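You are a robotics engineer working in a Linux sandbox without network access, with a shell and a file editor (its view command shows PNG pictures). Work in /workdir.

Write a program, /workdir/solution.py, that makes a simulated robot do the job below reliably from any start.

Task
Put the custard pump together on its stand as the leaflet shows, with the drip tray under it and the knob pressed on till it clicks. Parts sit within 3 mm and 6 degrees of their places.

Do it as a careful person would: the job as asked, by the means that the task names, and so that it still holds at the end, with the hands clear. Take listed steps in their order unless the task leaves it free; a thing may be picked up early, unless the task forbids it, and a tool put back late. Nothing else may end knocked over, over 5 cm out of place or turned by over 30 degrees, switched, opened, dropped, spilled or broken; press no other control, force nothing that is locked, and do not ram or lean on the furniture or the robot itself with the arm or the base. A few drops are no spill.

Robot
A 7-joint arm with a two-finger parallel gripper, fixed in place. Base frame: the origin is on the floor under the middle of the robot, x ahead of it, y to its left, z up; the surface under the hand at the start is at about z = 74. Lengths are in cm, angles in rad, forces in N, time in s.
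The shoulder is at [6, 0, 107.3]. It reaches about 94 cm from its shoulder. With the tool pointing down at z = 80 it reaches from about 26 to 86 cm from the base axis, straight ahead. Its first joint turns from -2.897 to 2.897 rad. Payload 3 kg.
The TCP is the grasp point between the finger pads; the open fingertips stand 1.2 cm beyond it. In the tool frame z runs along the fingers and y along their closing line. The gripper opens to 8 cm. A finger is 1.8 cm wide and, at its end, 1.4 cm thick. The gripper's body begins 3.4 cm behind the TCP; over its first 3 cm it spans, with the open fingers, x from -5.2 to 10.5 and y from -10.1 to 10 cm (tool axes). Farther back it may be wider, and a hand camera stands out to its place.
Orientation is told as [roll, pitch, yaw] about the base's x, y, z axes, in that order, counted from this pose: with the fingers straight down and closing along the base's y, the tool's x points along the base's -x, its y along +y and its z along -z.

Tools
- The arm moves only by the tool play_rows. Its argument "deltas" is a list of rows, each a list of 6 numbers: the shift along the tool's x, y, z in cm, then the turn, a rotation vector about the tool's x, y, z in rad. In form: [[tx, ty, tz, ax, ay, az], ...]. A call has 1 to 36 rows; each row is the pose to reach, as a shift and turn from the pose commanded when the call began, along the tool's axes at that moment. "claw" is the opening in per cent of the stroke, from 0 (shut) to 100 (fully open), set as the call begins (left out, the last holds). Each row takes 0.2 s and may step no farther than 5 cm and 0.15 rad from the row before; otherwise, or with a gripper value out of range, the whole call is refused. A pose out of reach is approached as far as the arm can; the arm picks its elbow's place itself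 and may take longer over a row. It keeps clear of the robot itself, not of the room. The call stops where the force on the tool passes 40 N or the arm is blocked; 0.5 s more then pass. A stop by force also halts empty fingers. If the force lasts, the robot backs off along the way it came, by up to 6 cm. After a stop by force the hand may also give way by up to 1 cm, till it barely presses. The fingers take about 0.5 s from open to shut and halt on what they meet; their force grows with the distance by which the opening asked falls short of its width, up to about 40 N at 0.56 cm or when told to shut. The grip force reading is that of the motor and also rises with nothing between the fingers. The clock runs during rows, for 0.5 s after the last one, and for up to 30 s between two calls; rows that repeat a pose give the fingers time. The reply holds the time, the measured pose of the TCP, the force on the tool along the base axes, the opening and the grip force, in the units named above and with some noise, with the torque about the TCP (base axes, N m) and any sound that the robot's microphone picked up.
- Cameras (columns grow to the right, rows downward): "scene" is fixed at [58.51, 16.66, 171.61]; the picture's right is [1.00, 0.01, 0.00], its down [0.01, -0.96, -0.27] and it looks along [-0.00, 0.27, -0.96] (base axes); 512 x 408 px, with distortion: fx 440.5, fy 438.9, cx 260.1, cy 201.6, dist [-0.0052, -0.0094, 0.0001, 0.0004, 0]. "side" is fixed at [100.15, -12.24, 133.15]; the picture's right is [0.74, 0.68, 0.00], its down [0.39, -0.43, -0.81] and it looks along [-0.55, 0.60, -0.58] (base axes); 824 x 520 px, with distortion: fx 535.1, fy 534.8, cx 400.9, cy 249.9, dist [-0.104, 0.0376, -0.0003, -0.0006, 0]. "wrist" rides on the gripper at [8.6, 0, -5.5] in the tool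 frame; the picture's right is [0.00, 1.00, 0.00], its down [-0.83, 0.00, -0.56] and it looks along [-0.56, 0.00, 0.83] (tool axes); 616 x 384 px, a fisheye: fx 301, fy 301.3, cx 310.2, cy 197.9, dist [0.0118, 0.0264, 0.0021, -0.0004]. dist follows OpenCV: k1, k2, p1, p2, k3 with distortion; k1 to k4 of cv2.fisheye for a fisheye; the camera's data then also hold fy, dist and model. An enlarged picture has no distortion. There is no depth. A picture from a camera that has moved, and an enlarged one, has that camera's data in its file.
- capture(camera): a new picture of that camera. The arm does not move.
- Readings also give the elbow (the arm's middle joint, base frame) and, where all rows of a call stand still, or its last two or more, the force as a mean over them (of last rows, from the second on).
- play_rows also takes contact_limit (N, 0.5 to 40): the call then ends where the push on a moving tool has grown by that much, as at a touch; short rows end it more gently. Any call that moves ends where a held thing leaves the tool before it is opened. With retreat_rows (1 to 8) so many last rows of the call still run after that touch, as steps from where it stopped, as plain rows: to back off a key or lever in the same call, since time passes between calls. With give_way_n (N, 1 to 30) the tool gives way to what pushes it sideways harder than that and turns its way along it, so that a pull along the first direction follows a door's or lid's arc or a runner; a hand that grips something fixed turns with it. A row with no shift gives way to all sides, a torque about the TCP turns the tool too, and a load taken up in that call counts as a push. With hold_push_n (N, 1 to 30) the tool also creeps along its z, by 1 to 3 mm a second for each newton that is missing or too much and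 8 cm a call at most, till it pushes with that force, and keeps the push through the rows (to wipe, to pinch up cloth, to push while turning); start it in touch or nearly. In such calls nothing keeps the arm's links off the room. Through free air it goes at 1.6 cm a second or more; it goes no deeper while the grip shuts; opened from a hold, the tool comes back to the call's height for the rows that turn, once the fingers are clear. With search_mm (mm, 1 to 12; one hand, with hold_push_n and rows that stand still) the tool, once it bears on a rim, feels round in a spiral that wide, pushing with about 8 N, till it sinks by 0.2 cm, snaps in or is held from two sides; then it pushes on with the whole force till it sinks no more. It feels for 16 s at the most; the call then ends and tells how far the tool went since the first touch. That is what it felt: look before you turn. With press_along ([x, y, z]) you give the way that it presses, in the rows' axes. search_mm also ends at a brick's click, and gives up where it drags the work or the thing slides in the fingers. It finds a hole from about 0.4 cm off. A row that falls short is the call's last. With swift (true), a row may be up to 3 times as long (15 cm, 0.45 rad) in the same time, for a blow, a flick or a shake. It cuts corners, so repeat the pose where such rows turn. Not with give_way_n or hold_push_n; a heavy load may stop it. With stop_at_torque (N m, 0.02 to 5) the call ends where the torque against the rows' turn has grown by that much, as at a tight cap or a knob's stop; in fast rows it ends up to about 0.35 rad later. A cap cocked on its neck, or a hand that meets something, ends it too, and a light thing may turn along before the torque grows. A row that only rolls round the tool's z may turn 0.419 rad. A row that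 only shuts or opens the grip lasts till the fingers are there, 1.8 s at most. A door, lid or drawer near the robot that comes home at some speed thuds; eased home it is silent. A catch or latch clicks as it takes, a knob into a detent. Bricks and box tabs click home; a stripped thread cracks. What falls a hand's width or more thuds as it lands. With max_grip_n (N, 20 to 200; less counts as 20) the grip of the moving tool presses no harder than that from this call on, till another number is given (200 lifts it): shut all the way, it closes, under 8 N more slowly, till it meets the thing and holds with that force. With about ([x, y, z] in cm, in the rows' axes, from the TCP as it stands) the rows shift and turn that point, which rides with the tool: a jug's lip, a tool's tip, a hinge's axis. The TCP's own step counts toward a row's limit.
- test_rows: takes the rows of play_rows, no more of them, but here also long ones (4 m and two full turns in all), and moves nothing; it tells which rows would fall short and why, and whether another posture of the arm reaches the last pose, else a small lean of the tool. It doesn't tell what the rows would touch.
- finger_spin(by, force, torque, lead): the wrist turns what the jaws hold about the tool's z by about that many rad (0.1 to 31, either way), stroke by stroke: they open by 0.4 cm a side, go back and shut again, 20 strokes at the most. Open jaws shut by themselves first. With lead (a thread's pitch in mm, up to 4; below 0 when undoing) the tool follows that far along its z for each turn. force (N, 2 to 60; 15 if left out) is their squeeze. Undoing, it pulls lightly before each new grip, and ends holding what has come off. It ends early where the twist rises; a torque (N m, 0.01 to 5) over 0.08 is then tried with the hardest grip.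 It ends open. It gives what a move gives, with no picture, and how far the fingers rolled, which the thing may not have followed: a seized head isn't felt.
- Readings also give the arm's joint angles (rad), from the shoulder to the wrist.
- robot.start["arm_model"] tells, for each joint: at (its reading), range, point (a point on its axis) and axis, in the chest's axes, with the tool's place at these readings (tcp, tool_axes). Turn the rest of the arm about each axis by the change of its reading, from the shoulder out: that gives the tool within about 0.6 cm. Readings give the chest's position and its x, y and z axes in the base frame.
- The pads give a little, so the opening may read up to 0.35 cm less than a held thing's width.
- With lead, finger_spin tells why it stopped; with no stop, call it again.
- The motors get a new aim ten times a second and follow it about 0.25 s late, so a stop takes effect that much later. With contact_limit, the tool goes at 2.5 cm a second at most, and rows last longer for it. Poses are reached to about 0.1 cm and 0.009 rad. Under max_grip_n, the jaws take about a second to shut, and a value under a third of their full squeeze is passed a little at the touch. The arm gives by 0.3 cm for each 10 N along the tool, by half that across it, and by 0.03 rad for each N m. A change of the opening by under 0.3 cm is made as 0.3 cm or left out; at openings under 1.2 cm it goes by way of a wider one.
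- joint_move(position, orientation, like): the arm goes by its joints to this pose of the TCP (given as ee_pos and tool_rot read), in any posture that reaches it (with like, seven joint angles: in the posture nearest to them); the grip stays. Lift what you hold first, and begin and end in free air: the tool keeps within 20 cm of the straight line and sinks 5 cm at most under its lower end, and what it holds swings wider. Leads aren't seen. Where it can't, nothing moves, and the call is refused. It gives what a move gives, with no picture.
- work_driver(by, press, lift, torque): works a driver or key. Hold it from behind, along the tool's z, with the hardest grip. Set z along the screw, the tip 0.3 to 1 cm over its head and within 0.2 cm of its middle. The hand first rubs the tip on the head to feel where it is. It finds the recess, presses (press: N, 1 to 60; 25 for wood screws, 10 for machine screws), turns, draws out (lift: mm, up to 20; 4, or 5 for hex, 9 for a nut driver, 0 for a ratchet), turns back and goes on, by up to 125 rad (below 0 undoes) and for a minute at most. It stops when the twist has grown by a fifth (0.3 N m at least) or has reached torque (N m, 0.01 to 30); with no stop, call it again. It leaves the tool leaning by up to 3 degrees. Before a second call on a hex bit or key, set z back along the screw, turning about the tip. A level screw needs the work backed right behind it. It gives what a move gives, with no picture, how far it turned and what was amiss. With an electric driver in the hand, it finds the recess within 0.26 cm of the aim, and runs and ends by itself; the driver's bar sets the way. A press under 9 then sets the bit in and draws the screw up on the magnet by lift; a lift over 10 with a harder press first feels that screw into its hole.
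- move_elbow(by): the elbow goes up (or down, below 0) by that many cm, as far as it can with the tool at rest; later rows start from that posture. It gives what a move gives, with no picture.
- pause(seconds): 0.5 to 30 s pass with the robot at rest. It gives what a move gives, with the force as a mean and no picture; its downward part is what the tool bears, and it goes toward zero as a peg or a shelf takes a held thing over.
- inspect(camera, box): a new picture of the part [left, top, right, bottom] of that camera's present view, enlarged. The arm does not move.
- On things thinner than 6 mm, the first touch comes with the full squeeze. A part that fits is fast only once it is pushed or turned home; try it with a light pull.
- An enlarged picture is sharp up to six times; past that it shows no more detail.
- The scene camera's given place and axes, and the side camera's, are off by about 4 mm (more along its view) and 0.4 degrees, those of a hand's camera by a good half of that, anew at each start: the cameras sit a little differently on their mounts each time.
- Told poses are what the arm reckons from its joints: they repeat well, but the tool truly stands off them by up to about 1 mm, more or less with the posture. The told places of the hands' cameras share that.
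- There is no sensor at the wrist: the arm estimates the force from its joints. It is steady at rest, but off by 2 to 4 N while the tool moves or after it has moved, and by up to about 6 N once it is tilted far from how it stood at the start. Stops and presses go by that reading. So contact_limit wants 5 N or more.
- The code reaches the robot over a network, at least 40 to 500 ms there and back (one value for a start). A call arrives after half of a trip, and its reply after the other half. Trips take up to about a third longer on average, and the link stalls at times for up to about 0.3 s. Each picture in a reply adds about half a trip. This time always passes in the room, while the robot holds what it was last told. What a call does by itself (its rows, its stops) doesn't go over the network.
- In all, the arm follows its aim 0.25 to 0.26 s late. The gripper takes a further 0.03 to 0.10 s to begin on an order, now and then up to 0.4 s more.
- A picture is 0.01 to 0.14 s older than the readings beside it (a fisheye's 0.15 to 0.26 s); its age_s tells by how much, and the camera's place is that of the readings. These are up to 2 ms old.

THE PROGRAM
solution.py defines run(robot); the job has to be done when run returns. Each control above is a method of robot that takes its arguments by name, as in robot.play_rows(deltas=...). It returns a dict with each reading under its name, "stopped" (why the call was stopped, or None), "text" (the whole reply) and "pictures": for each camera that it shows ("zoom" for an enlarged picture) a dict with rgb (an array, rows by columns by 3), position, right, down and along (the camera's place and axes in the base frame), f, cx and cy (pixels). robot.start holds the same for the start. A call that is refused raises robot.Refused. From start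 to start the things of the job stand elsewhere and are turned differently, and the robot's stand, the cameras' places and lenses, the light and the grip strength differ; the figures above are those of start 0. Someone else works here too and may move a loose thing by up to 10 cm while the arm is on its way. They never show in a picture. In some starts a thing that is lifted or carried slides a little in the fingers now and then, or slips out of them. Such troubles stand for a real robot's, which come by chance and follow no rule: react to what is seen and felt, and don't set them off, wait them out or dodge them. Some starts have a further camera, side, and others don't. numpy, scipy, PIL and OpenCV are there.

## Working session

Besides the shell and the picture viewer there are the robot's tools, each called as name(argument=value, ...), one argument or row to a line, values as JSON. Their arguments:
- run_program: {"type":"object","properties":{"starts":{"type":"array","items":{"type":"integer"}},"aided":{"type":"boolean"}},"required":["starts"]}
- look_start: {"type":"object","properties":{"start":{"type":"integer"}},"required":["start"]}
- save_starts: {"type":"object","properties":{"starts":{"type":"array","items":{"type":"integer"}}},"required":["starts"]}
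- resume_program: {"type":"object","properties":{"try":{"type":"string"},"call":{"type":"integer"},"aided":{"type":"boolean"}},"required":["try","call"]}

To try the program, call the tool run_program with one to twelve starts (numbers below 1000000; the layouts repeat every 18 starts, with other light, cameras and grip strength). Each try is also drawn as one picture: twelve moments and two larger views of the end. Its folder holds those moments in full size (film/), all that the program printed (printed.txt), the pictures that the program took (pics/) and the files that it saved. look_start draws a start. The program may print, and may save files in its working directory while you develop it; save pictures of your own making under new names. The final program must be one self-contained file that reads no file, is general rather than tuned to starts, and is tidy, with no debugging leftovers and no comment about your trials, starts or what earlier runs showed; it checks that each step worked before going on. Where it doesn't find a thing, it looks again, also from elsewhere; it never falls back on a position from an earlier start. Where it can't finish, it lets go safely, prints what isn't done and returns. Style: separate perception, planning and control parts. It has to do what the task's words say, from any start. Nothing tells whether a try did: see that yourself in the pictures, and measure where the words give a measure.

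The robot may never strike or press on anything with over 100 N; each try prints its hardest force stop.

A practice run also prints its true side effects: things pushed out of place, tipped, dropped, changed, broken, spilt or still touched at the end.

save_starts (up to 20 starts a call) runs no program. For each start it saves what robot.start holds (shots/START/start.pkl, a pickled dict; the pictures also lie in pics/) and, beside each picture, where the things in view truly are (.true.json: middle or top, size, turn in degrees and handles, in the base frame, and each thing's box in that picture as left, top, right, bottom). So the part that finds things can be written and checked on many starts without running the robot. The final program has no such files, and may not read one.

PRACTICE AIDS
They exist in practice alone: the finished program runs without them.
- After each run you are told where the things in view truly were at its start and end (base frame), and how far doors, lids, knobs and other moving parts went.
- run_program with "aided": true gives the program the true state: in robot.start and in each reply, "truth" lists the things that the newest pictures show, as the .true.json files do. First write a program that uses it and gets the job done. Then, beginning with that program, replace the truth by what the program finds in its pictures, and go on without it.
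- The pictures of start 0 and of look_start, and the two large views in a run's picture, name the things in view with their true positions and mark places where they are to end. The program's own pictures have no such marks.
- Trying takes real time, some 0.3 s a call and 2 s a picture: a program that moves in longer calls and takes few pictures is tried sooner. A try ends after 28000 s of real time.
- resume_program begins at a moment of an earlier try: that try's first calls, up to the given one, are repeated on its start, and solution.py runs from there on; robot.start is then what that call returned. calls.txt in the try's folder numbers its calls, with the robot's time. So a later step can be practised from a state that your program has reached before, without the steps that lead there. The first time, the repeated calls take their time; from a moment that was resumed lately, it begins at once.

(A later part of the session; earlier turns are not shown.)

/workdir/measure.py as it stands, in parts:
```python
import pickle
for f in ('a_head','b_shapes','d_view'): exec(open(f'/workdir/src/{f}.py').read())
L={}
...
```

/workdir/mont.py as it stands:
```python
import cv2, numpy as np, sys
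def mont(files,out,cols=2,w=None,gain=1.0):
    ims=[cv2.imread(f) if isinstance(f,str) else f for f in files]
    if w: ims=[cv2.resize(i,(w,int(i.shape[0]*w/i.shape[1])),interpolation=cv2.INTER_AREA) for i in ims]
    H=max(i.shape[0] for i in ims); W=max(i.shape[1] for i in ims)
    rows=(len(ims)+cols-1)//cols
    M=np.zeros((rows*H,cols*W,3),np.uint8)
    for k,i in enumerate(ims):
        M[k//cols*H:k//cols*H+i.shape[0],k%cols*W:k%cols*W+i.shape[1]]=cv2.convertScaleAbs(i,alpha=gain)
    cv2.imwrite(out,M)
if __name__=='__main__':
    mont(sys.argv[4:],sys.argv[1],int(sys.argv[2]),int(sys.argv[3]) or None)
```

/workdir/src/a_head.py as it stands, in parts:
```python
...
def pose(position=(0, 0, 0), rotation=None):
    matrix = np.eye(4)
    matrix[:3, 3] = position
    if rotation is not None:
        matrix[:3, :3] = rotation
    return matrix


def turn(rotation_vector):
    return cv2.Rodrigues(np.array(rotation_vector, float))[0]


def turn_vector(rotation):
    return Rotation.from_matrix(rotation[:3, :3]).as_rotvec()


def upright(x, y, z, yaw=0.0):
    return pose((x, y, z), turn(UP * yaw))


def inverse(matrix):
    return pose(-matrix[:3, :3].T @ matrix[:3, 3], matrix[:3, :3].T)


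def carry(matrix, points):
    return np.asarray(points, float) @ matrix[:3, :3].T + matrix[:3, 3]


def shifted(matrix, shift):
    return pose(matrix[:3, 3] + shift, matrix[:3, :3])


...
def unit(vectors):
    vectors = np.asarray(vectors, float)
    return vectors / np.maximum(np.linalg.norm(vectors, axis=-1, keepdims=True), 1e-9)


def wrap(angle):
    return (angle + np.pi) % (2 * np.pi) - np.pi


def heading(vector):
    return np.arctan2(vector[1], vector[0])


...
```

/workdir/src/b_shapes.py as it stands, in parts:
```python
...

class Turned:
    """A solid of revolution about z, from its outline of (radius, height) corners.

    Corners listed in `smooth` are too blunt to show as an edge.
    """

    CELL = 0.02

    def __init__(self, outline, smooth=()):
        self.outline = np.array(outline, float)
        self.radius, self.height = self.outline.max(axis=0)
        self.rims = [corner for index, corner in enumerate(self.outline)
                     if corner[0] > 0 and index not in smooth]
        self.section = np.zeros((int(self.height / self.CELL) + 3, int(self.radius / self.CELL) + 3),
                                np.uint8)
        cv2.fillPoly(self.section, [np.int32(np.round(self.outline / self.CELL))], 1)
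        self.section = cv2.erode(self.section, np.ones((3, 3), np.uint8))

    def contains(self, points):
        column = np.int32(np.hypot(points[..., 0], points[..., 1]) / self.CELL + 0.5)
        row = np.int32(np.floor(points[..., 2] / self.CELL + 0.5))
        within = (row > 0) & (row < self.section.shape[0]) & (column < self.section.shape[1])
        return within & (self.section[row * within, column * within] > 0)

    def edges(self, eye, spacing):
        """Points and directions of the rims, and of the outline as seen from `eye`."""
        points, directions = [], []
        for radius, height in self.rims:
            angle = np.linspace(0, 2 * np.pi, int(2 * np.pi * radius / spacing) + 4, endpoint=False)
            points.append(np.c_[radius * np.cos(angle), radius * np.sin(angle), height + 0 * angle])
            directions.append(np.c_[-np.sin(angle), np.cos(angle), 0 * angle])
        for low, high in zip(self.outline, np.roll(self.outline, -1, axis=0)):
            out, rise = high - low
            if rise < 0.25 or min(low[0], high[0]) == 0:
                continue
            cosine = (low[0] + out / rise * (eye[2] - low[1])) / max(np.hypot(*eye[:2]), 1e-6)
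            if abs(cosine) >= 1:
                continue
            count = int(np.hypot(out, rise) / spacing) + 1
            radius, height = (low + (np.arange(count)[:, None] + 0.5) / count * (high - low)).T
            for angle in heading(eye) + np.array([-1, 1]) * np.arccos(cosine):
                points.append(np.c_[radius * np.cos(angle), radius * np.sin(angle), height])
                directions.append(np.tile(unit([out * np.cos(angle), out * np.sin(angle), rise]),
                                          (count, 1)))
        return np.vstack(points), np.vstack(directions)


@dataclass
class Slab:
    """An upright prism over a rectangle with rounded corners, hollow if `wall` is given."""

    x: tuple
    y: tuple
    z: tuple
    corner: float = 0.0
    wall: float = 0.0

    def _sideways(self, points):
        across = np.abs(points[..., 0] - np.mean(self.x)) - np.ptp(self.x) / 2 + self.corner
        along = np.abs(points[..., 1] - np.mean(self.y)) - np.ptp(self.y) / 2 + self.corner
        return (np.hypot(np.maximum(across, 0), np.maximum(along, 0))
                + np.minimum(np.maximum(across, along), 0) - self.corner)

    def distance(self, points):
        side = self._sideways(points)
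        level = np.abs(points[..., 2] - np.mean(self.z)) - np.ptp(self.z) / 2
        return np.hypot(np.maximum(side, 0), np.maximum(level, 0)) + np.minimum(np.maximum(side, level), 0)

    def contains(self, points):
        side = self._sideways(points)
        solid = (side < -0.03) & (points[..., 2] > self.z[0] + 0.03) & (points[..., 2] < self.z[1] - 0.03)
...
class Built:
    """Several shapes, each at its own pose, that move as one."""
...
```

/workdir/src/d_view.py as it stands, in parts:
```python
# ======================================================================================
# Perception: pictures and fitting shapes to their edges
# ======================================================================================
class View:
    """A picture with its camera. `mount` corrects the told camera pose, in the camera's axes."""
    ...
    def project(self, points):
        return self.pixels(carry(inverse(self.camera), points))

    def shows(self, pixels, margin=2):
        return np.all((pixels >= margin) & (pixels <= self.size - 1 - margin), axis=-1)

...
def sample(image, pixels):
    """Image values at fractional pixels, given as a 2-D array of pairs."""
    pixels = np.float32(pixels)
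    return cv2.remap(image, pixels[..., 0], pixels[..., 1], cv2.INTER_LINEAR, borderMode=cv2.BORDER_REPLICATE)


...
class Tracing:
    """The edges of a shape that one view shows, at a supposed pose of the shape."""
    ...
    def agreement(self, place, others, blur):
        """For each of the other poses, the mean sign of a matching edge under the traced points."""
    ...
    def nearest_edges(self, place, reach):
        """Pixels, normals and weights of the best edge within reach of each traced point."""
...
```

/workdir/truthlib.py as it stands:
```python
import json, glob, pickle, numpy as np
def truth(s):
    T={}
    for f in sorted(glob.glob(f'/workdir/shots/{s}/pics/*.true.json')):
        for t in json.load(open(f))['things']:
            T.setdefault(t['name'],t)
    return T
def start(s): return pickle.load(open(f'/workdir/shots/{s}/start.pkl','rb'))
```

View /workdir/pics/a.png

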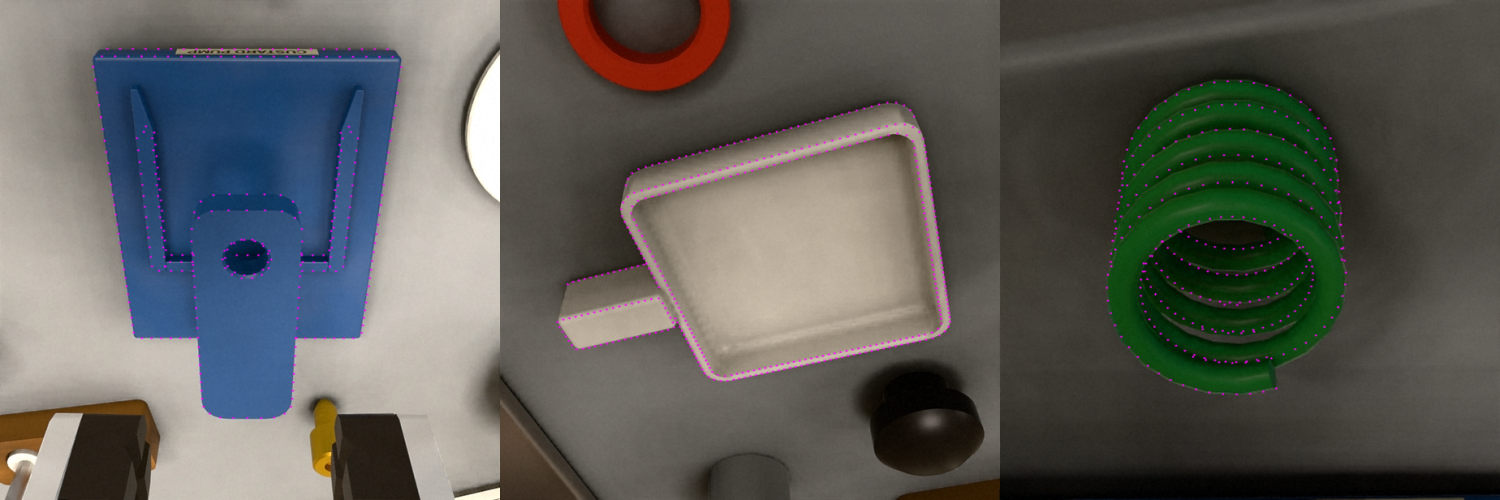

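```bash
cd /workdir/src; python3 - <<'E'
s=open('b_shapes.py').read()
a=s.index('class Turned:'); b=s.index('    def edges(self, eye, spacing):\n        """Points and directions of the rims')
s=s[:a]+'''class Turned:
    """A solid of revolution about z, from its outline of (radius, height) corners.

    Corners listed in `smooth` do not show as an edge.
    """

    CELL = 0.02
    ROOM = 2.0

    def __init__(self, outline, smooth=()):
        self.outline = np.array(outline, float)
        self.radius, self.height = self.outline.max(axis=0)
        self.rims = [corner for index, corner in enumerate(self.outline)
                     if corner[0] > 0 and index not in smooth]
        self.extent = np.array([self.radius + self.ROOM, self.height + 2 * self.ROOM])
        solid = np.zeros(np.int32(self.extent[::-1] / self.CELL) + 2, np.uint8)
        cv2.fillPoly(solid, [np.int32(np.round((self.outline + [0, self.ROOM]) / self.CELL))], 1)
        outside, inside = (cv2.distanceTransform(mask, cv2.DIST_L2, 5) for mask in (1 - solid, solid))
        self.section = (outside - np.maximum(inside - 1, 0)) * self.CELL

    def distance(self, points):
        radius, height = np.hypot(points[..., 0], points[..., 1]), points[..., 2]
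        column = np.int32(np.minimum(radius, self.extent[0]) / self.CELL + 0.5)
        row = np.int32(np.clip(height + self.ROOM, 0, self.extent[1]) / self.CELL + 0.5)
        beyond = np.hypot(np.maximum(radius - self.radius, 0),
                          np.maximum(np.abs(height - self.height / 2) - self.height / 2, 0))
        near = self.section[row, column]
        return np.where(beyond > self.ROOM, np.maximum(beyond, near), near)

    def contains(self, points):
        return self.distance(points) < -0.015

'''+s[b:]
s=s.replace('''    def contains(self, points):
        pitch =''','''    def distance(self, points):
        return np.hypot(np.maximum(np.hypot(points[..., 0], points[..., 1]) - self.radius, 0),
                        np.maximum(np.abs(points[..., 2] - self.height / 2) - self.height / 2, 0))

    def contains(self, points):
        pitch =''')
s=s.replace('''    def contains(self, points):
        return np.any([shape.contains(carry(np.linalg.inv(place), points))
                       for shape, place in self.members], axis=0)
''','''    def distance(self, points):
        return np.min([shape.distance(carry(inverse(place), points)) for shape, place in self.members], axis=0)

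    def contains(self, points):
        return np.any([shape.contains(carry(np.linalg.inv(place), points))
                       for shape, place in self.members], axis=0)
''')
s=s.replace("np.mean(self.x)","sum(self.x) / 2").replace("np.mean(self.y)","sum(self.y) / 2").replace("np.mean(self.z)","sum(self.z) / 2")
s=s.replace("np.ptp(self.x)","(self.x[1] - self.x[0])").replace("np.ptp(self.y)","(self.y[1] - self.y[0])").replace("np.ptp(self.z)","(self.z[1] - self.z[0])")
s=s.replace('''@dataclass
class Coil:''','''@dataclass
class Pierced:
    """A shape with an upright hole through it; the hole's wall is a shape of its own."""

    shape: Slab
    centre: tuple
    radius: float

    def distance(self, points):
        return np.maximum(self.shape.distance(points), self._within(points))

    def contains(self, points):
        return self.shape.contains(points) & (self._within(points) < 0)

    def edges(self, eye, spacing):
        return self.shape.edges(eye, spacing)

    def _within(self, points):
        return self.radius - np.hypot(points[..., 0] - self.centre[0], points[..., 1] - self.centre[1])


@dataclass
class Coil:''')
open('b_shapes.py','w').write(s)
E
cat > c_parts.py <<'E'

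# ======================================================================================
# The pump's parts and the other things on the table
# ======================================================================================

@dataclass(frozen=True)
class Look:
    """How a thing shows from above: a band of one colour at one height."""

    colour: str
    height: float
    inner: float
    outer: float
    rim: float = 0.0
    turns: int = 1


@dataclass(frozen=True)
class Hold:
    """Where the fingers take a part (in its own axes), how wide it is there and their opening."""

    point: tuple
    width: float
    opening: float
    squeeze_to: float = 0.0


@dataclass(frozen=True)
class Seat:
    """Where a part's foot sits over the stand's foot, what it slides on, and for how far.

    A part is let go `drop` above its seat where the hand cannot follow it all the way.
    """

    height: float
    onto: str
    travel: float
    drop: float = 0.0


@dataclass(frozen=True, eq=False)
class Kind:
    name: str
    shape: object
    look: Look
    hold: Hold = None
    seat: Seat = None


HOLE = np.array([0.0, -2.0, 7.6])
BORE = Turned([(0.85, 0), (1.3, 0), (1.3, 1.2), (0.95, 1.2), (0.85, 1.1)], smooth=(1, 2))
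STAND = Kind(
    "stand",
    Built(Slab((-6.5, 6.5), (-8, 8), (0.3, 1.41), 0.15),
          Slab((4.2, 4.9), (-5.0, 2.7), (1.4, 2.02)), Slab((-4.9, -4.2), (-5.0, 2.7), (1.4, 2.02)),
          Slab((-4.2, 4.2), (2.15, 2.7), (1.4, 2.02)),
          Pierced(Slab((-2.1, 2.1), (-4.2, 7.4), (6.4, 7.6), 1.1), HOLE[:2], 1.1),
          (BORE, pose(HOLE - 1.2 * UP)),
          (Turned([(0, 0), (1.2, 0), (1.2, 5), (0, 5)], smooth=(1, 2)), pose((0, 5.4, 1.4)))),
    Look("blue", 2.0, 0.0, 6.5, turns=36))

TRAY = Kind(
    "drip tray",
    Built(Slab((-4, 4), (-4, 4), (0.27, 1.38), 0.72, wall=0.27),
          Slab((-0.68, 0.68), (-7.2, -3.9), (0.18, 1.8), 0.15)),
    Look("white", 1.0, 0.0, 4.0, turns=36),
    Hold((0, -5.9, 1.55), 1.35, 3.2), Seat(1.4, "stand", 6.8))
NOZZLE = Kind(
    "nozzle",
    Turned([(0, 0), (0.48, 0), (0.8, 0.9), (0.8, 2.6), (1.2, 2.6), (1.2, 4.65), (1.05, 4.8), (0.5, 4.8),
            (0.5, 4.0), (0, 4.0)], smooth=(8,)),
    Look("yellow", 4.6, 0.0, 1.2, 1.2),
    Hold((0, 0, 4.3), 2.35, 3.8), Seat(5.0, "stand", 2.6))
RING = Kind(
    "seal ring",
    Turned([(1.35, 0), (1.85, 0), (1.9, 0.05), (1.9, 0.75), (1.85, 0.8), (1.35, 0.8), (1.25, 0.7), (1.25, 0.1)],
           smooth=(0, 1, 4)),
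    Look("red", 0.7, 1.25, 1.9, 1.9),
    Hold((0, 0, 1.33), 3.5, 5.2, squeeze_to=3.48), Seat(7.6, "nozzle", 2.2))
BARREL = Kind(
    "barrel",
    Turned([(1.4, 0), (1.7, 0), (1.7, 5.15), (1.66, 5.2), (1.4, 5.2), (1.27, 5.06), (1.27, 0.14)],
           smooth=(0, 3, 6)),
    Look("dark", 5.1, 0.0, 1.25, 1.6),
    Hold((0, 0, 4.4), 3.35, 4.8), Seat(8.4, "nozzle", 1.4))
SPRING = Kind(
    "spring", Coil(0.985, 0.16, 2.64, 5),
    Look("green", 2.0, 0.5, 1.15, turns=8),
    Hold((0, 0, 2.7), 2.2, 3.7), Seat(9.8, "barrel", 3.8, drop=2.6))
HOPPER = Kind(
    "hopper",
    Turned([(1.9, 0), (2.2, 0), (2.2, 2.0), (5.3, 4.6), (5.3, 7.2), (5.12, 7.2), (5.05, 7.13), (5.05, 4.85),
            (1.3, 1.8), (1.3, 1.6), (1.76, 1.6), (1.76, 0.14)], smooth=(0, 5, 9, 10, 11)),
    Look("", 7.2, 0.0, 5.3, 5.2),
    Hold((0, 5.15, 6.6), 0.35, 2.4), Seat(12.0, "barrel", 1.6))
PLUNGER = Kind(
    "plunger",
    Turned([(0, 0), (1.05, 0), (1.2, 0.15), (1.2, 2.0), (0.5, 2.15), (0.5, 11.05), (0.35, 11.2), (0, 11.2)],
           smooth=(1, 4)),
    Look("white", 2.5, 0.5, 1.2, 1.25),
    Hold((0, 0, 10.3), 0.95, 2.6), Seat(12.4, "hopper", 1.6))
SIEVE = Kind(
    "sieve",
    Turned([(0.68, 0), (4.86, 0), (4.86, 0.95), (4.52, 0.95), (4.52, 0.3), (0.9, 0.3), (0.9, 2.08), (0.68, 2.1),
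            (0.55, 1.95), (0.55, 0.13)], smooth=(0, 5, 9)),
    Look("yellow", 0.9, 0.0, 4.85, 4.85),
    Hold((0, 0, 2.3), 1.7, 3.2), Seat(16.7, "plunger", 6.9, drop=1.4))
LID = Kind(
    "lid",
    Turned([(0.7, 0.6), (4.5, 0.6), (4.5, 0), (4.8, 0), (4.95, 0.15), (4.95, 0.6), (5.41, 0.6), (5.41, 0.89),
            (5.32, 1.01), (1.1, 1.0), (1.1, 2.55), (1.05, 2.6), (0.76, 2.6), (0.55, 2.4), (0.55, 0.75)],
           smooth=(0, 1, 2, 3, 5, 9, 11, 14)),
    Look("white", 1.0, 1.2, 5.4, 5.4),
    Hold((0, 0, 2.55), 2.1, 3.6), Seat(18.6, "plunger", 4.4))
KNOB = Kind(
    "knob",
    Turned([(0.66, 0), (1.2, 0), (1.2, 1.0), (1.65, 1.0), (1.9, 1.25), (1.9, 2.19), (1.4, 2.7), (0, 2.7),
            (0, 1.6), (0.52, 1.6), (0.52, 0.14)], smooth=(0, 2, 6, 9, 10)),
    Look("dark", 2.2, 0.0, 1.9, 1.9),
    Hold((0, 0, 2.1), 3.65, 5.2), Seat(22.0, "plunger", 1.6))

STEPS = (TRAY, NOZZLE, RING, BARREL, SPRING, HOPPER, PLUNGER, SIEVE, LID, KNOB)

HOLDER = Kind(
    "parts holder",
    Built(Pierced(Slab((-5.5, 5.5), (-2.25, 2.25), (0, 2.3), 0.6), (2.75, 0), 1.4)),
    Look("brown", 2.0, 0.0, 2.6, turns=36))
POCKET = np.array([2.75, 0.0, 0.5])
TARTLET = Kind(
    "tartlet", Turned([(0, 0.4), (1.8, 0.4), (2.55, 2.5), (1.9, 2.7), (0, 2.7)], smooth=(1,)),
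    Look("yellow", 2.5, 0.0, 1.8, 1.9))
BAKING_TRAY = Slab((-17, 17), (-4.75, 4.75), (0, 0.8))
LEAFLET_SIZE = np.array([42.0, 32.3])
LEAFLET_SLOPE = np.radians(55)
LEAFLET = Built((Slab((-21, 21), (0, LEAFLET_SIZE[1]), (-0.2, 0)), pose((0, 0, 0.15), turn([LEAFLET_SLOPE, 0, 0]))))

E
cat > e_fit.py <<'E'

@dataclass
class Match:
    place: np.ndarray
    score: float


def nudged(place, frame, motion):
    """The pose after a small shift and turn (six numbers) in the axes of `frame`."""
    return frame @ pose(motion[:3], turn(motion[3:])) @ inverse(frame) @ place


def edge_errors(pixels, edges, reach):
    """Robust residuals of pixels against what `nearest_edges` found, and their weights."""
    found, normals, weights = edges
    errors = np.sum((pixels - found) * normals, axis=1)
    return errors, weights / (1 + (errors / (0.4 * reach)) ** 2)


def polish(view, shape, start, slack, frame, screens=None, reach=6.0, expected=None):
    """Slides a shape onto the picture's edges. `slack` is the spread allowed to each of its six motions."""
    slack = np.maximum(slack, 1e-6)
    expected = start if expected is None else expected
    place, tracing = start, None
    for stage, span in enumerate(np.maximum(reach * 0.62 ** np.arange(6), 2.0)):
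        if stage % 2 == 0:
            tracing = Tracing(view, shape, place, screens)
        if len(tracing.points) < 12:
            return Match(place, 0.0)
        edges = tracing.nearest_edges(place, span)
        for _ in range(3):
            pixels = tracing.pixels(place)
            errors, weights = edge_errors(pixels, edges, span)
            slopes = np.column_stack([np.sum((tracing.pixels(nudged(place, frame, 1e-4 * motion)) - pixels)
                                             * edges[1], axis=1) / 1e-4 for motion in np.eye(6)]) * slack
            weights = weights * 25 / len(pixels) / (0.4 * span) ** 2
            moved = inverse(frame) @ place @ inverse(expected) @ frame
            strain = np.clip(np.r_[moved[:3, 3], turn_vector(moved)] / slack, -30, 30)
            step = np.linalg.solve((slopes.T * weights) @ slopes + np.eye(6), -(slopes.T * weights) @ errors - strain)
            place = nudged(place, frame, step * slack)
    return Match(place, float(tracing.agreement(place, place[None], 1.0)[0]))


def scan(view, shape, guesses, directions, span, screens=None, keep=3):
    """Tries each guess on a grid of shifts along two directions; gives the best poses and the grid's step."""
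    scale = view.scale(guesses[0][:3, 3])
    count = int(np.clip(span * scale / 1.5, 2, 18 if len(guesses) < 4 else 9))
    steps = np.linspace(-span, span, 2 * count + 1)
    shifts = np.array(list(itertools.product(steps, steps))) @ np.array(directions)
    step = span / count * scale
    found = []
    for guess in guesses:
        others = np.repeat(guess[None], len(shifts), axis=0)
        others[:, :3, 3] += shifts
        scores = Tracing(view, shape, guess, screens, count=140).agreement(guess, others, max(0.6 * step, 1.0))
        for _ in range(2):
            best = scores.argmax()
            found.append(Match(others[best], float(scores[best])))
            scores[np.linalg.norm(shifts - shifts[best], axis=1) < 2.5 * span / count] = -1
    return sorted(found, key=lambda match: -match.score)[:keep], step


def locate(view, shape, guesses, span, slack, screens=None, pivot=None):
    """The best pose of a shape near the guesses, which may be off by `span` along the table."""
    found, step = scan(view, shape, guesses, np.eye(3)[:2], span, screens)
    return max((polish(view, shape, match.place, slack, pose(carry(match.place, np.zeros(3) if pivot is None else pivot)),
                       screens, 2 + 1.5 * step) for match in found), key=lambda match: match.score)


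def spun(place, turns):
    return [place @ upright(0, 0, 0, 2 * np.pi * index / turns) for index in range(turns)]


def calibrate(pictures, shape, places, screens):
    """The hand camera's mount and the true pose of a round thing, from its views from several sides."""
    start = upright(*np.mean([place[:3, 3] for place in places], axis=0))
    spread = np.r_[np.full(3, 0.3), np.full(3, 0.006), 2.0, 2.0, 0.3, np.full(3 * len(pictures), 0.02)]

    def unpack(values):
        return (pose(values[:3], turn(values[3:6])),
                [shifted(start, values[6:9] + wobble) for wobble in values[9:].reshape(-1, 3)])

    values, mount = np.zeros(len(spread)), np.eye(4)
    for reach in (5.0, 3.0, 2.0):
        tracings = [Tracing(View(picture, mount), shape, place, screen)
                    for picture, place, screen in zip(pictures, places, screens)]
        edges = [tracing.nearest_edges(place, reach) for tracing, place in zip(tracings, places)]

        def residuals(scaled):
            trial, spots = unpack(scaled * spread)
            errors = [scaled]
            for tracing, (found, normals, weights), spot in zip(tracings, edges, spots):
                local = carry(inverse(tracing.view.told @ trial) @ spot, tracing.points)
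                error = np.sum((tracing.view.pixels(local) - found) * normals, axis=1)
                errors.append(0.5 * weights * np.arcsinh(error / 0.7))
            return np.concatenate(errors)

        values = least_squares(residuals, values, max_nfev=30).x
        mount, places = unpack(values * spread)
    return mount, shifted(start, (values * spread)[6:9]), np.abs((values * spread)[9:]).max()

E
cat > f_find.py <<'E'

# ======================================================================================
# Perception: finding things anywhere on the table
# ======================================================================================

def ramp(values, low, high):
    return np.clip((values - low) / (high - low), 0, 1)


def colour_maps(rgb, grey):
    """For each pixel, how far it is of each colour, given the table's grey."""
    red, green, blue = np.moveaxis((np.float32(rgb) + 6) / (np.float32(grey) + 6), -1, 0)
    light = (red + green + blue) / 3
    redder, warmer, bluer = (red - green) / (red + green), (green - blue) / (green + blue), (blue - red) / (blue + red)
    plain = ramp(np.maximum(np.abs(redder), np.abs(warmer)), 0.17, 0.09)
    return {"blue": ramp(bluer, 0.05, 0.14) * ramp(warmer, 0.0, -0.04),
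            "red": ramp(redder, 0.22, 0.36) * ramp(warmer - redder, 0.05, -0.1),
            "green": ramp(redder, -0.08, -0.2) * ramp(warmer, 0.04, 0.12),
            "yellow": ramp(warmer, 0.1, 0.25) * ramp(redder, 0.21, 0.15) * ramp(redder, -0.08, -0.02),
            "brown": ramp(warmer, 0.05, 0.15) * ramp(redder, 0.09, 0.16) * ramp(redder, 0.42, 0.34) * ramp(light, 1.15, 0.95),
            "white": ramp(light, 1.12, 1.35) * plain,
            "dark": ramp(light, 0.68, 0.42) * ramp(np.maximum(np.abs(redder), np.abs(warmer)), 0.24, 0.14),
            "": np.zeros_like(light)}


class Overview:
    """One view of the table, laid out as a map round a centre."""

    CELL = 0.2

    def __init__(self, view, centre, radius, screens=None):
        self.view, self.centre, self.screens = view, np.array(centre, float), screens
        steps = np.arange(-radius, radius, self.CELL)
        self.grid = np.dstack([*np.meshgrid(steps, steps), np.zeros((len(steps), len(steps)))]) + self.centre
        pixels = view.project(self.grid[::4, ::4])
        colours = sample(view.rgb, pixels)[view.shows(pixels)] if view.shows(pixels).any() else view.rgb[0]
        spread = np.ptp(np.float32(colours), axis=1) / (colours.max(axis=1) + 1.0)
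        self.colours = colour_maps(view.rgb, np.median(colours[spread <= np.median(spread)], axis=0))

    def _disc(self, inner, outer):
        steps = np.arange(-np.ceil(outer / self.CELL), np.ceil(outer / self.CELL) + 1) * self.CELL
        across, along = np.meshgrid(steps, steps)
        radius = np.hypot(across, along)
        band = ramp(radius, inner - self.CELL, inner) * ramp(radius, outer + self.CELL / 2, outer - self.CELL / 2)
        return np.float32(band / band.sum()), np.arctan2(along, across)

    def likeness(self, look, lift=0.0):
        """For each cell, how far the colours and edges there are those of `look`."""
        pixels = self.view.project(self.grid + (look.height + lift) * UP)
        shown = np.float32(self.view.shows(pixels))
        colour = sample(self.colours[look.colour], pixels) * shown
        beyond = look.outer * (1.65 if look.turns > 8 else 1.0) + 0.7
        score = (cv2.filter2D(colour, -1, self._disc(look.inner, look.outer)[0])
                 - cv2.filter2D(colour, -1, self._disc(beyond, beyond + 0.9)[0]))
        if look.rim:
            flat = cv2.GaussianBlur(np.float32(sample(self.view.rgb, pixels)), (0, 0), 0.8)
            across, along = cv2.Sobel(flat, -1, 1, 0, scale=0.25), cv2.Sobel(flat, -1, 0, 1, scale=0.25)
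            energy = (across ** 2 + along ** 2).mean(axis=2) + 60
            band, angle = self._disc(look.rim - 0.1, look.rim + 0.15)
            score += 0.8 * (cv2.filter2D((across ** 2 - along ** 2).mean(axis=2) / energy * shown, -1, band * np.cos(2 * angle))
                            + cv2.filter2D((2 * across * along).mean(axis=2) / energy * shown, -1, band * np.sin(2 * angle)))
        return score * shown

    def spots(self, look, allowed, count, lift=0.0):
        """The likeliest allowed places for a look, as (likeness, point)."""
        score = self.likeness(look, lift)
        size = 2 * int(max(look.outer, 1.5) / self.CELL) + 1
        peaks = (score > 0.2) & (score >= cv2.dilate(score, np.ones((size, size), np.uint8)))
        ranked = sorted(zip(score[peaks], self.grid[peaks] + lift * UP), key=lambda spot: -spot[0])[:60]
        return list(itertools.islice((spot for spot in ranked if allowed(spot[1], look.height)), count))

    def find(self, kind, allowed, count=3, lift=0.0):
        """Upright places where the kind may stand, best first."""
        matches = []
        for likeness, point in self.spots(kind.look, allowed, count, lift):
            turns = kind.look.turns if kind.look.turns > 8 else 1
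            slack = np.array([1, 1, 0, 0, 0, 0.2 * (turns > 1)])
            match = locate(self.view, kind.shape, spun(upright(*point), turns), 2.6 if turns > 1 else 0.5, slack)
            matches.append(Match(match.place, 0.5 * likeness + match.score))
        return sorted(matches, key=lambda match: -match.score)

    def find_leaflet(self, near):
        """The leaflet that faces the robot's side of the table from behind the point `near`."""
        width, length = LEAFLET_SIZE
        foot, side = np.linspace(-0.48, 0.48, 25) * width, np.linspace(0.03, 0.6, 7) * length
        border = np.r_[np.c_[foot, 0 * foot], np.c_[0 * side - width / 2, side], np.c_[0 * side + width / 2, side]]
        inward = np.r_[np.tile([0, 1], (25, 1)), np.tile([1, 0], (7, 1)), np.tile([-1, 0], (7, 1))]
        face = LEAFLET.members[0][1]
        inside, outside = (carry(face, np.c_[border + sign * inward, np.zeros(len(border))]) for sign in (0.9, -0.9))
        white = cv2.GaussianBlur(self.colours["white"], (0, 0), 0.5 * self.view.scale(near))
        offsets = np.array([(x, y, 0) for x in np.arange(-24, 24.1, 1.2) for y in np.arange(5, 45, 0.7)])
        best = Match(np.eye(4), -1.0)
        for yaw in heading(near) - np.pi / 2 + np.radians(np.arange(-70, 71, 3)):
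            frame = upright(*near, yaw)
            pixels = [self.view.project(carry(frame, offsets[:, None] + points)) for points in (inside, outside)]
            shown = self.view.shows(pixels[0]) & self.view.shows(pixels[1])
            scores = np.mean((sample(white, pixels[0]) - sample(white, pixels[1])) * shown, axis=1)
            if scores.max() > best.score:
                best = Match(frame @ pose(offsets[scores.argmax()]), float(scores.max()))
        refined = polish(self.view, LEAFLET, best.place, np.array([1, 1, 0, 0, 0, 0.05]), best.place)
        return Match(refined.place, best.score)

E
cd ..; cat > test_find.py <<'E'
import sys,time
for f in ('a_head','b_shapes','c_parts','d_view','e_fit','f_find'): exec(open(f'/workdir/src/{f}.py').read())
from truthlib import truth,start
import mont
NAME={'stand':'custard pump stand','drip tray':'drip tray','nozzle':'pump nozzle','seal ring':'seal ring','barrel':'pump barrel','spring':'plunger spring','hopper':'custard hopper','plunger':'pump plunger','sieve':'custard sieve','lid':'hopper lid','knob':'plunger knob','parts holder':'pump parts holder'}
ims=[]
for s in map(int,sys.argv[2:]):
    t0=time.time(); d=start(s); T=truth(s); v=View(d['pictures'][sys.argv[1]])
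    c=np.array(T['custard pump stand']['centre']); c[2]=74
    o=Overview(v,c,48); lf=o.find_leaflet(c); out=['%d leaf %.2f'%(s,lf.score)]
    im=cv2.resize(v.rgb[:,:,::-1],None,fx=1,fy=1)
    for u in Tracing(v,LEAFLET,lf.place).pixels(lf.place): cv2.circle(im,tuple(np.int32(u)),1,(255,0,255),-1)
    L=Built((LEAFLET,lf.place))
    def allowed(p,h):
        q=p+h*UP; ray=q+unit(v.eye-q)*np.arange(-4,45,.2)[:,None]
        return L.distance(ray).min()>.3
    for k in (STAND,HOLDER)+STEPS:
        t=T.get(NAME[k.name]); 
        if t is None: continue
        p=np.array(t['centre'][:2])
        if k is TRAY: a=np.radians(t['yaw']); p=p+1.6*np.array([-np.sin(a),np.cos(a)])
        ms=o.find(k,allowed,lift=.5*(k is PLUNGER))
        good=[m for m in ms if np.linalg.norm(m.place[:2,3]-p)<2.2]; bad=[m for m in ms if np.linalg.norm(m.place[:2,3]-p)>=2.2]
        ye=''
        if good and k.look.turns>8:
            e=np.degrees(wrap(heading(good[0].place[:,0])-np.radians(t['yaw'])))
            if k is HOLDER: e=(e+90)%180-90
            if abs(e)>4: ye='Y%d'%e
        g=good[0].score if good else 0; b=bad[0].score if bad else 0
        out.append('%s %d/%d%s%s'%(k.name.split()[-1][:4],100*g,100*b,ye,'!' if b>=g else ''))
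    print(' '.join(out),'%.0fs'%(time.time()-t0)); ims.append(im)
mont.mont(ims,'pics/a.png',6,320)
E
python3 test_find.py scene $(seq 0 17)
```

```text
0 leaf 0.56 stan 82/0 hold 84/52 tray 89/66 nozz 107/63 ring 125/68 barr 113/95 spri 0/0! hopp 78/60 plun 0/92! siev 129/57 lid 114/77 knob 130/96 5s
1 leaf 0.53 stan 84/0 tray 93/61 nozz 120/59 ring 127/74 barr 109/95 spri 77/0 hopp 80/90! plun 72/52 siev 135/61 lid 142/60 knob 139/92 4s
2 leaf 0.58 stan 81/0 tray 0/65! nozz 115/62 ring 120/92 barr 103/103! spri 81/0 hopp 71/88! plun 69/66 siev 128/58 lid 143/75 knob 133/104 4s
3 leaf 0.63 stan 82/0 tray 95/63 nozz 99/56 ring 118/77 barr 118/92 spri 70/0 hopp 70/87! plun 69/67 siev 134/63 lid 143/62 knob 129/66 4s
4 leaf 0.58 stan 79/0 hold 85/46 tray 0/63! nozz 88/87 ring 0/78! barr 94/64 spri 77/0 hopp 81/89! plun 66/77! siev 129/39 lid 142/83 knob 105/67 4s
5 leaf 0.54 stan 85/0 tray 91/68 nozz 119/64 ring 132/94 barr 122/96 spri 66/0 hopp 80/86! plun 76/60 siev 133/56 lid 144/67 knob 139/109 4s
6 leaf 0.56 stan 82/0 tray 85/63 nozz 119/64 ring 131/66 barr 120/77 spri 81/0 hopp 78/87! plun 73/60 siev 129/57 lid 142/79 knob 109/100 5s
7 leaf 0.52 stan 82/0 hold 88/53 tray 92/66 nozz 115/62 ring 124/78 barr 117/87 spri 62/0 hopp 79/86! plun 64/57 siev 133/57 lid 143/58 knob 135/102 4s
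8 leaf 0.49 stan 82/0 tray 89/62 nozz 125/72 ring 125/70 barr 108/85 spri 59/0 hopp 73/79! plun 72/66 siev 0/42! lid 127/58 knob 123/71 4s
9 leaf 0.62 stan 81/0 tray 91/64 nozz 96/60 ring 127/81 barr 106/87 spri 76/0 hopp 79/88! plun 67/63 siev 131/57 lid 144/84 knob 129/69 4s
10 leaf 0.56 stan 84/0 tray 94/65 nozz 116/70 ring 127/70 barr 110/100 spri 84/0 hopp 80/85! plun 74/57 siev 136/64 lid 145/70 knob 144/66 4s
11 leaf 0.45 stan 83/0 hold 88/46 tray 0/57! nozz 89/88 ring 115/78 barr 0/81! spri 74/0 hopp 86/82 plun 0/66! siev 110/44 lid 140/80 knob 101/80 5s
12 leaf 0.56 stan 82/0 tray 91/68 nozz 114/87 ring 91/70 barr 89/93! spri 80/0 hopp 83/81 plun 81/57 siev 130/58 lid 143/55 knob 135/58 4s
13 leaf 0.58 stan 85/0 tray 94/77 nozz 109/67 ring 136/71 barr 112/101 spri 82/0 hopp 83/57 plun 77/51 siev 131/53 lid 81/62 knob 143/70 4s
14 leaf 0.63 stan 84/0 hold 90/49 tray 0/60! nozz 122/65 ring 132/70 barr 109/100 spri 76/0 hopp 83/69 plun 75/49 siev 134/59 lid 113/81 knob 141/55 4s
15 leaf 0.41 stan 65/0 tray 87/65 nozz 127/63 ring 115/77 barr 104/101 spri 63/0 hopp 80/84! plun 84/51 siev 130/57 lid 141/55 knob 135/82 4s
16 leaf 0.49 stan 72/0 tray 87/59 nozz 125/68 ring 125/73 barr 107/100 spri 84/0 hopp 84/90! plun 84/71 siev 135/57 lid 142/64 knob 140/92 4s
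17 leaf 0.59 stan 82/0 tray 93/64 nozz 108/61 ring 126/72 barr 112/87 spri 76/0 hopp 79/74 plun 73/59 siev 103/58 lid 122/80 knob 136/66 4s
```

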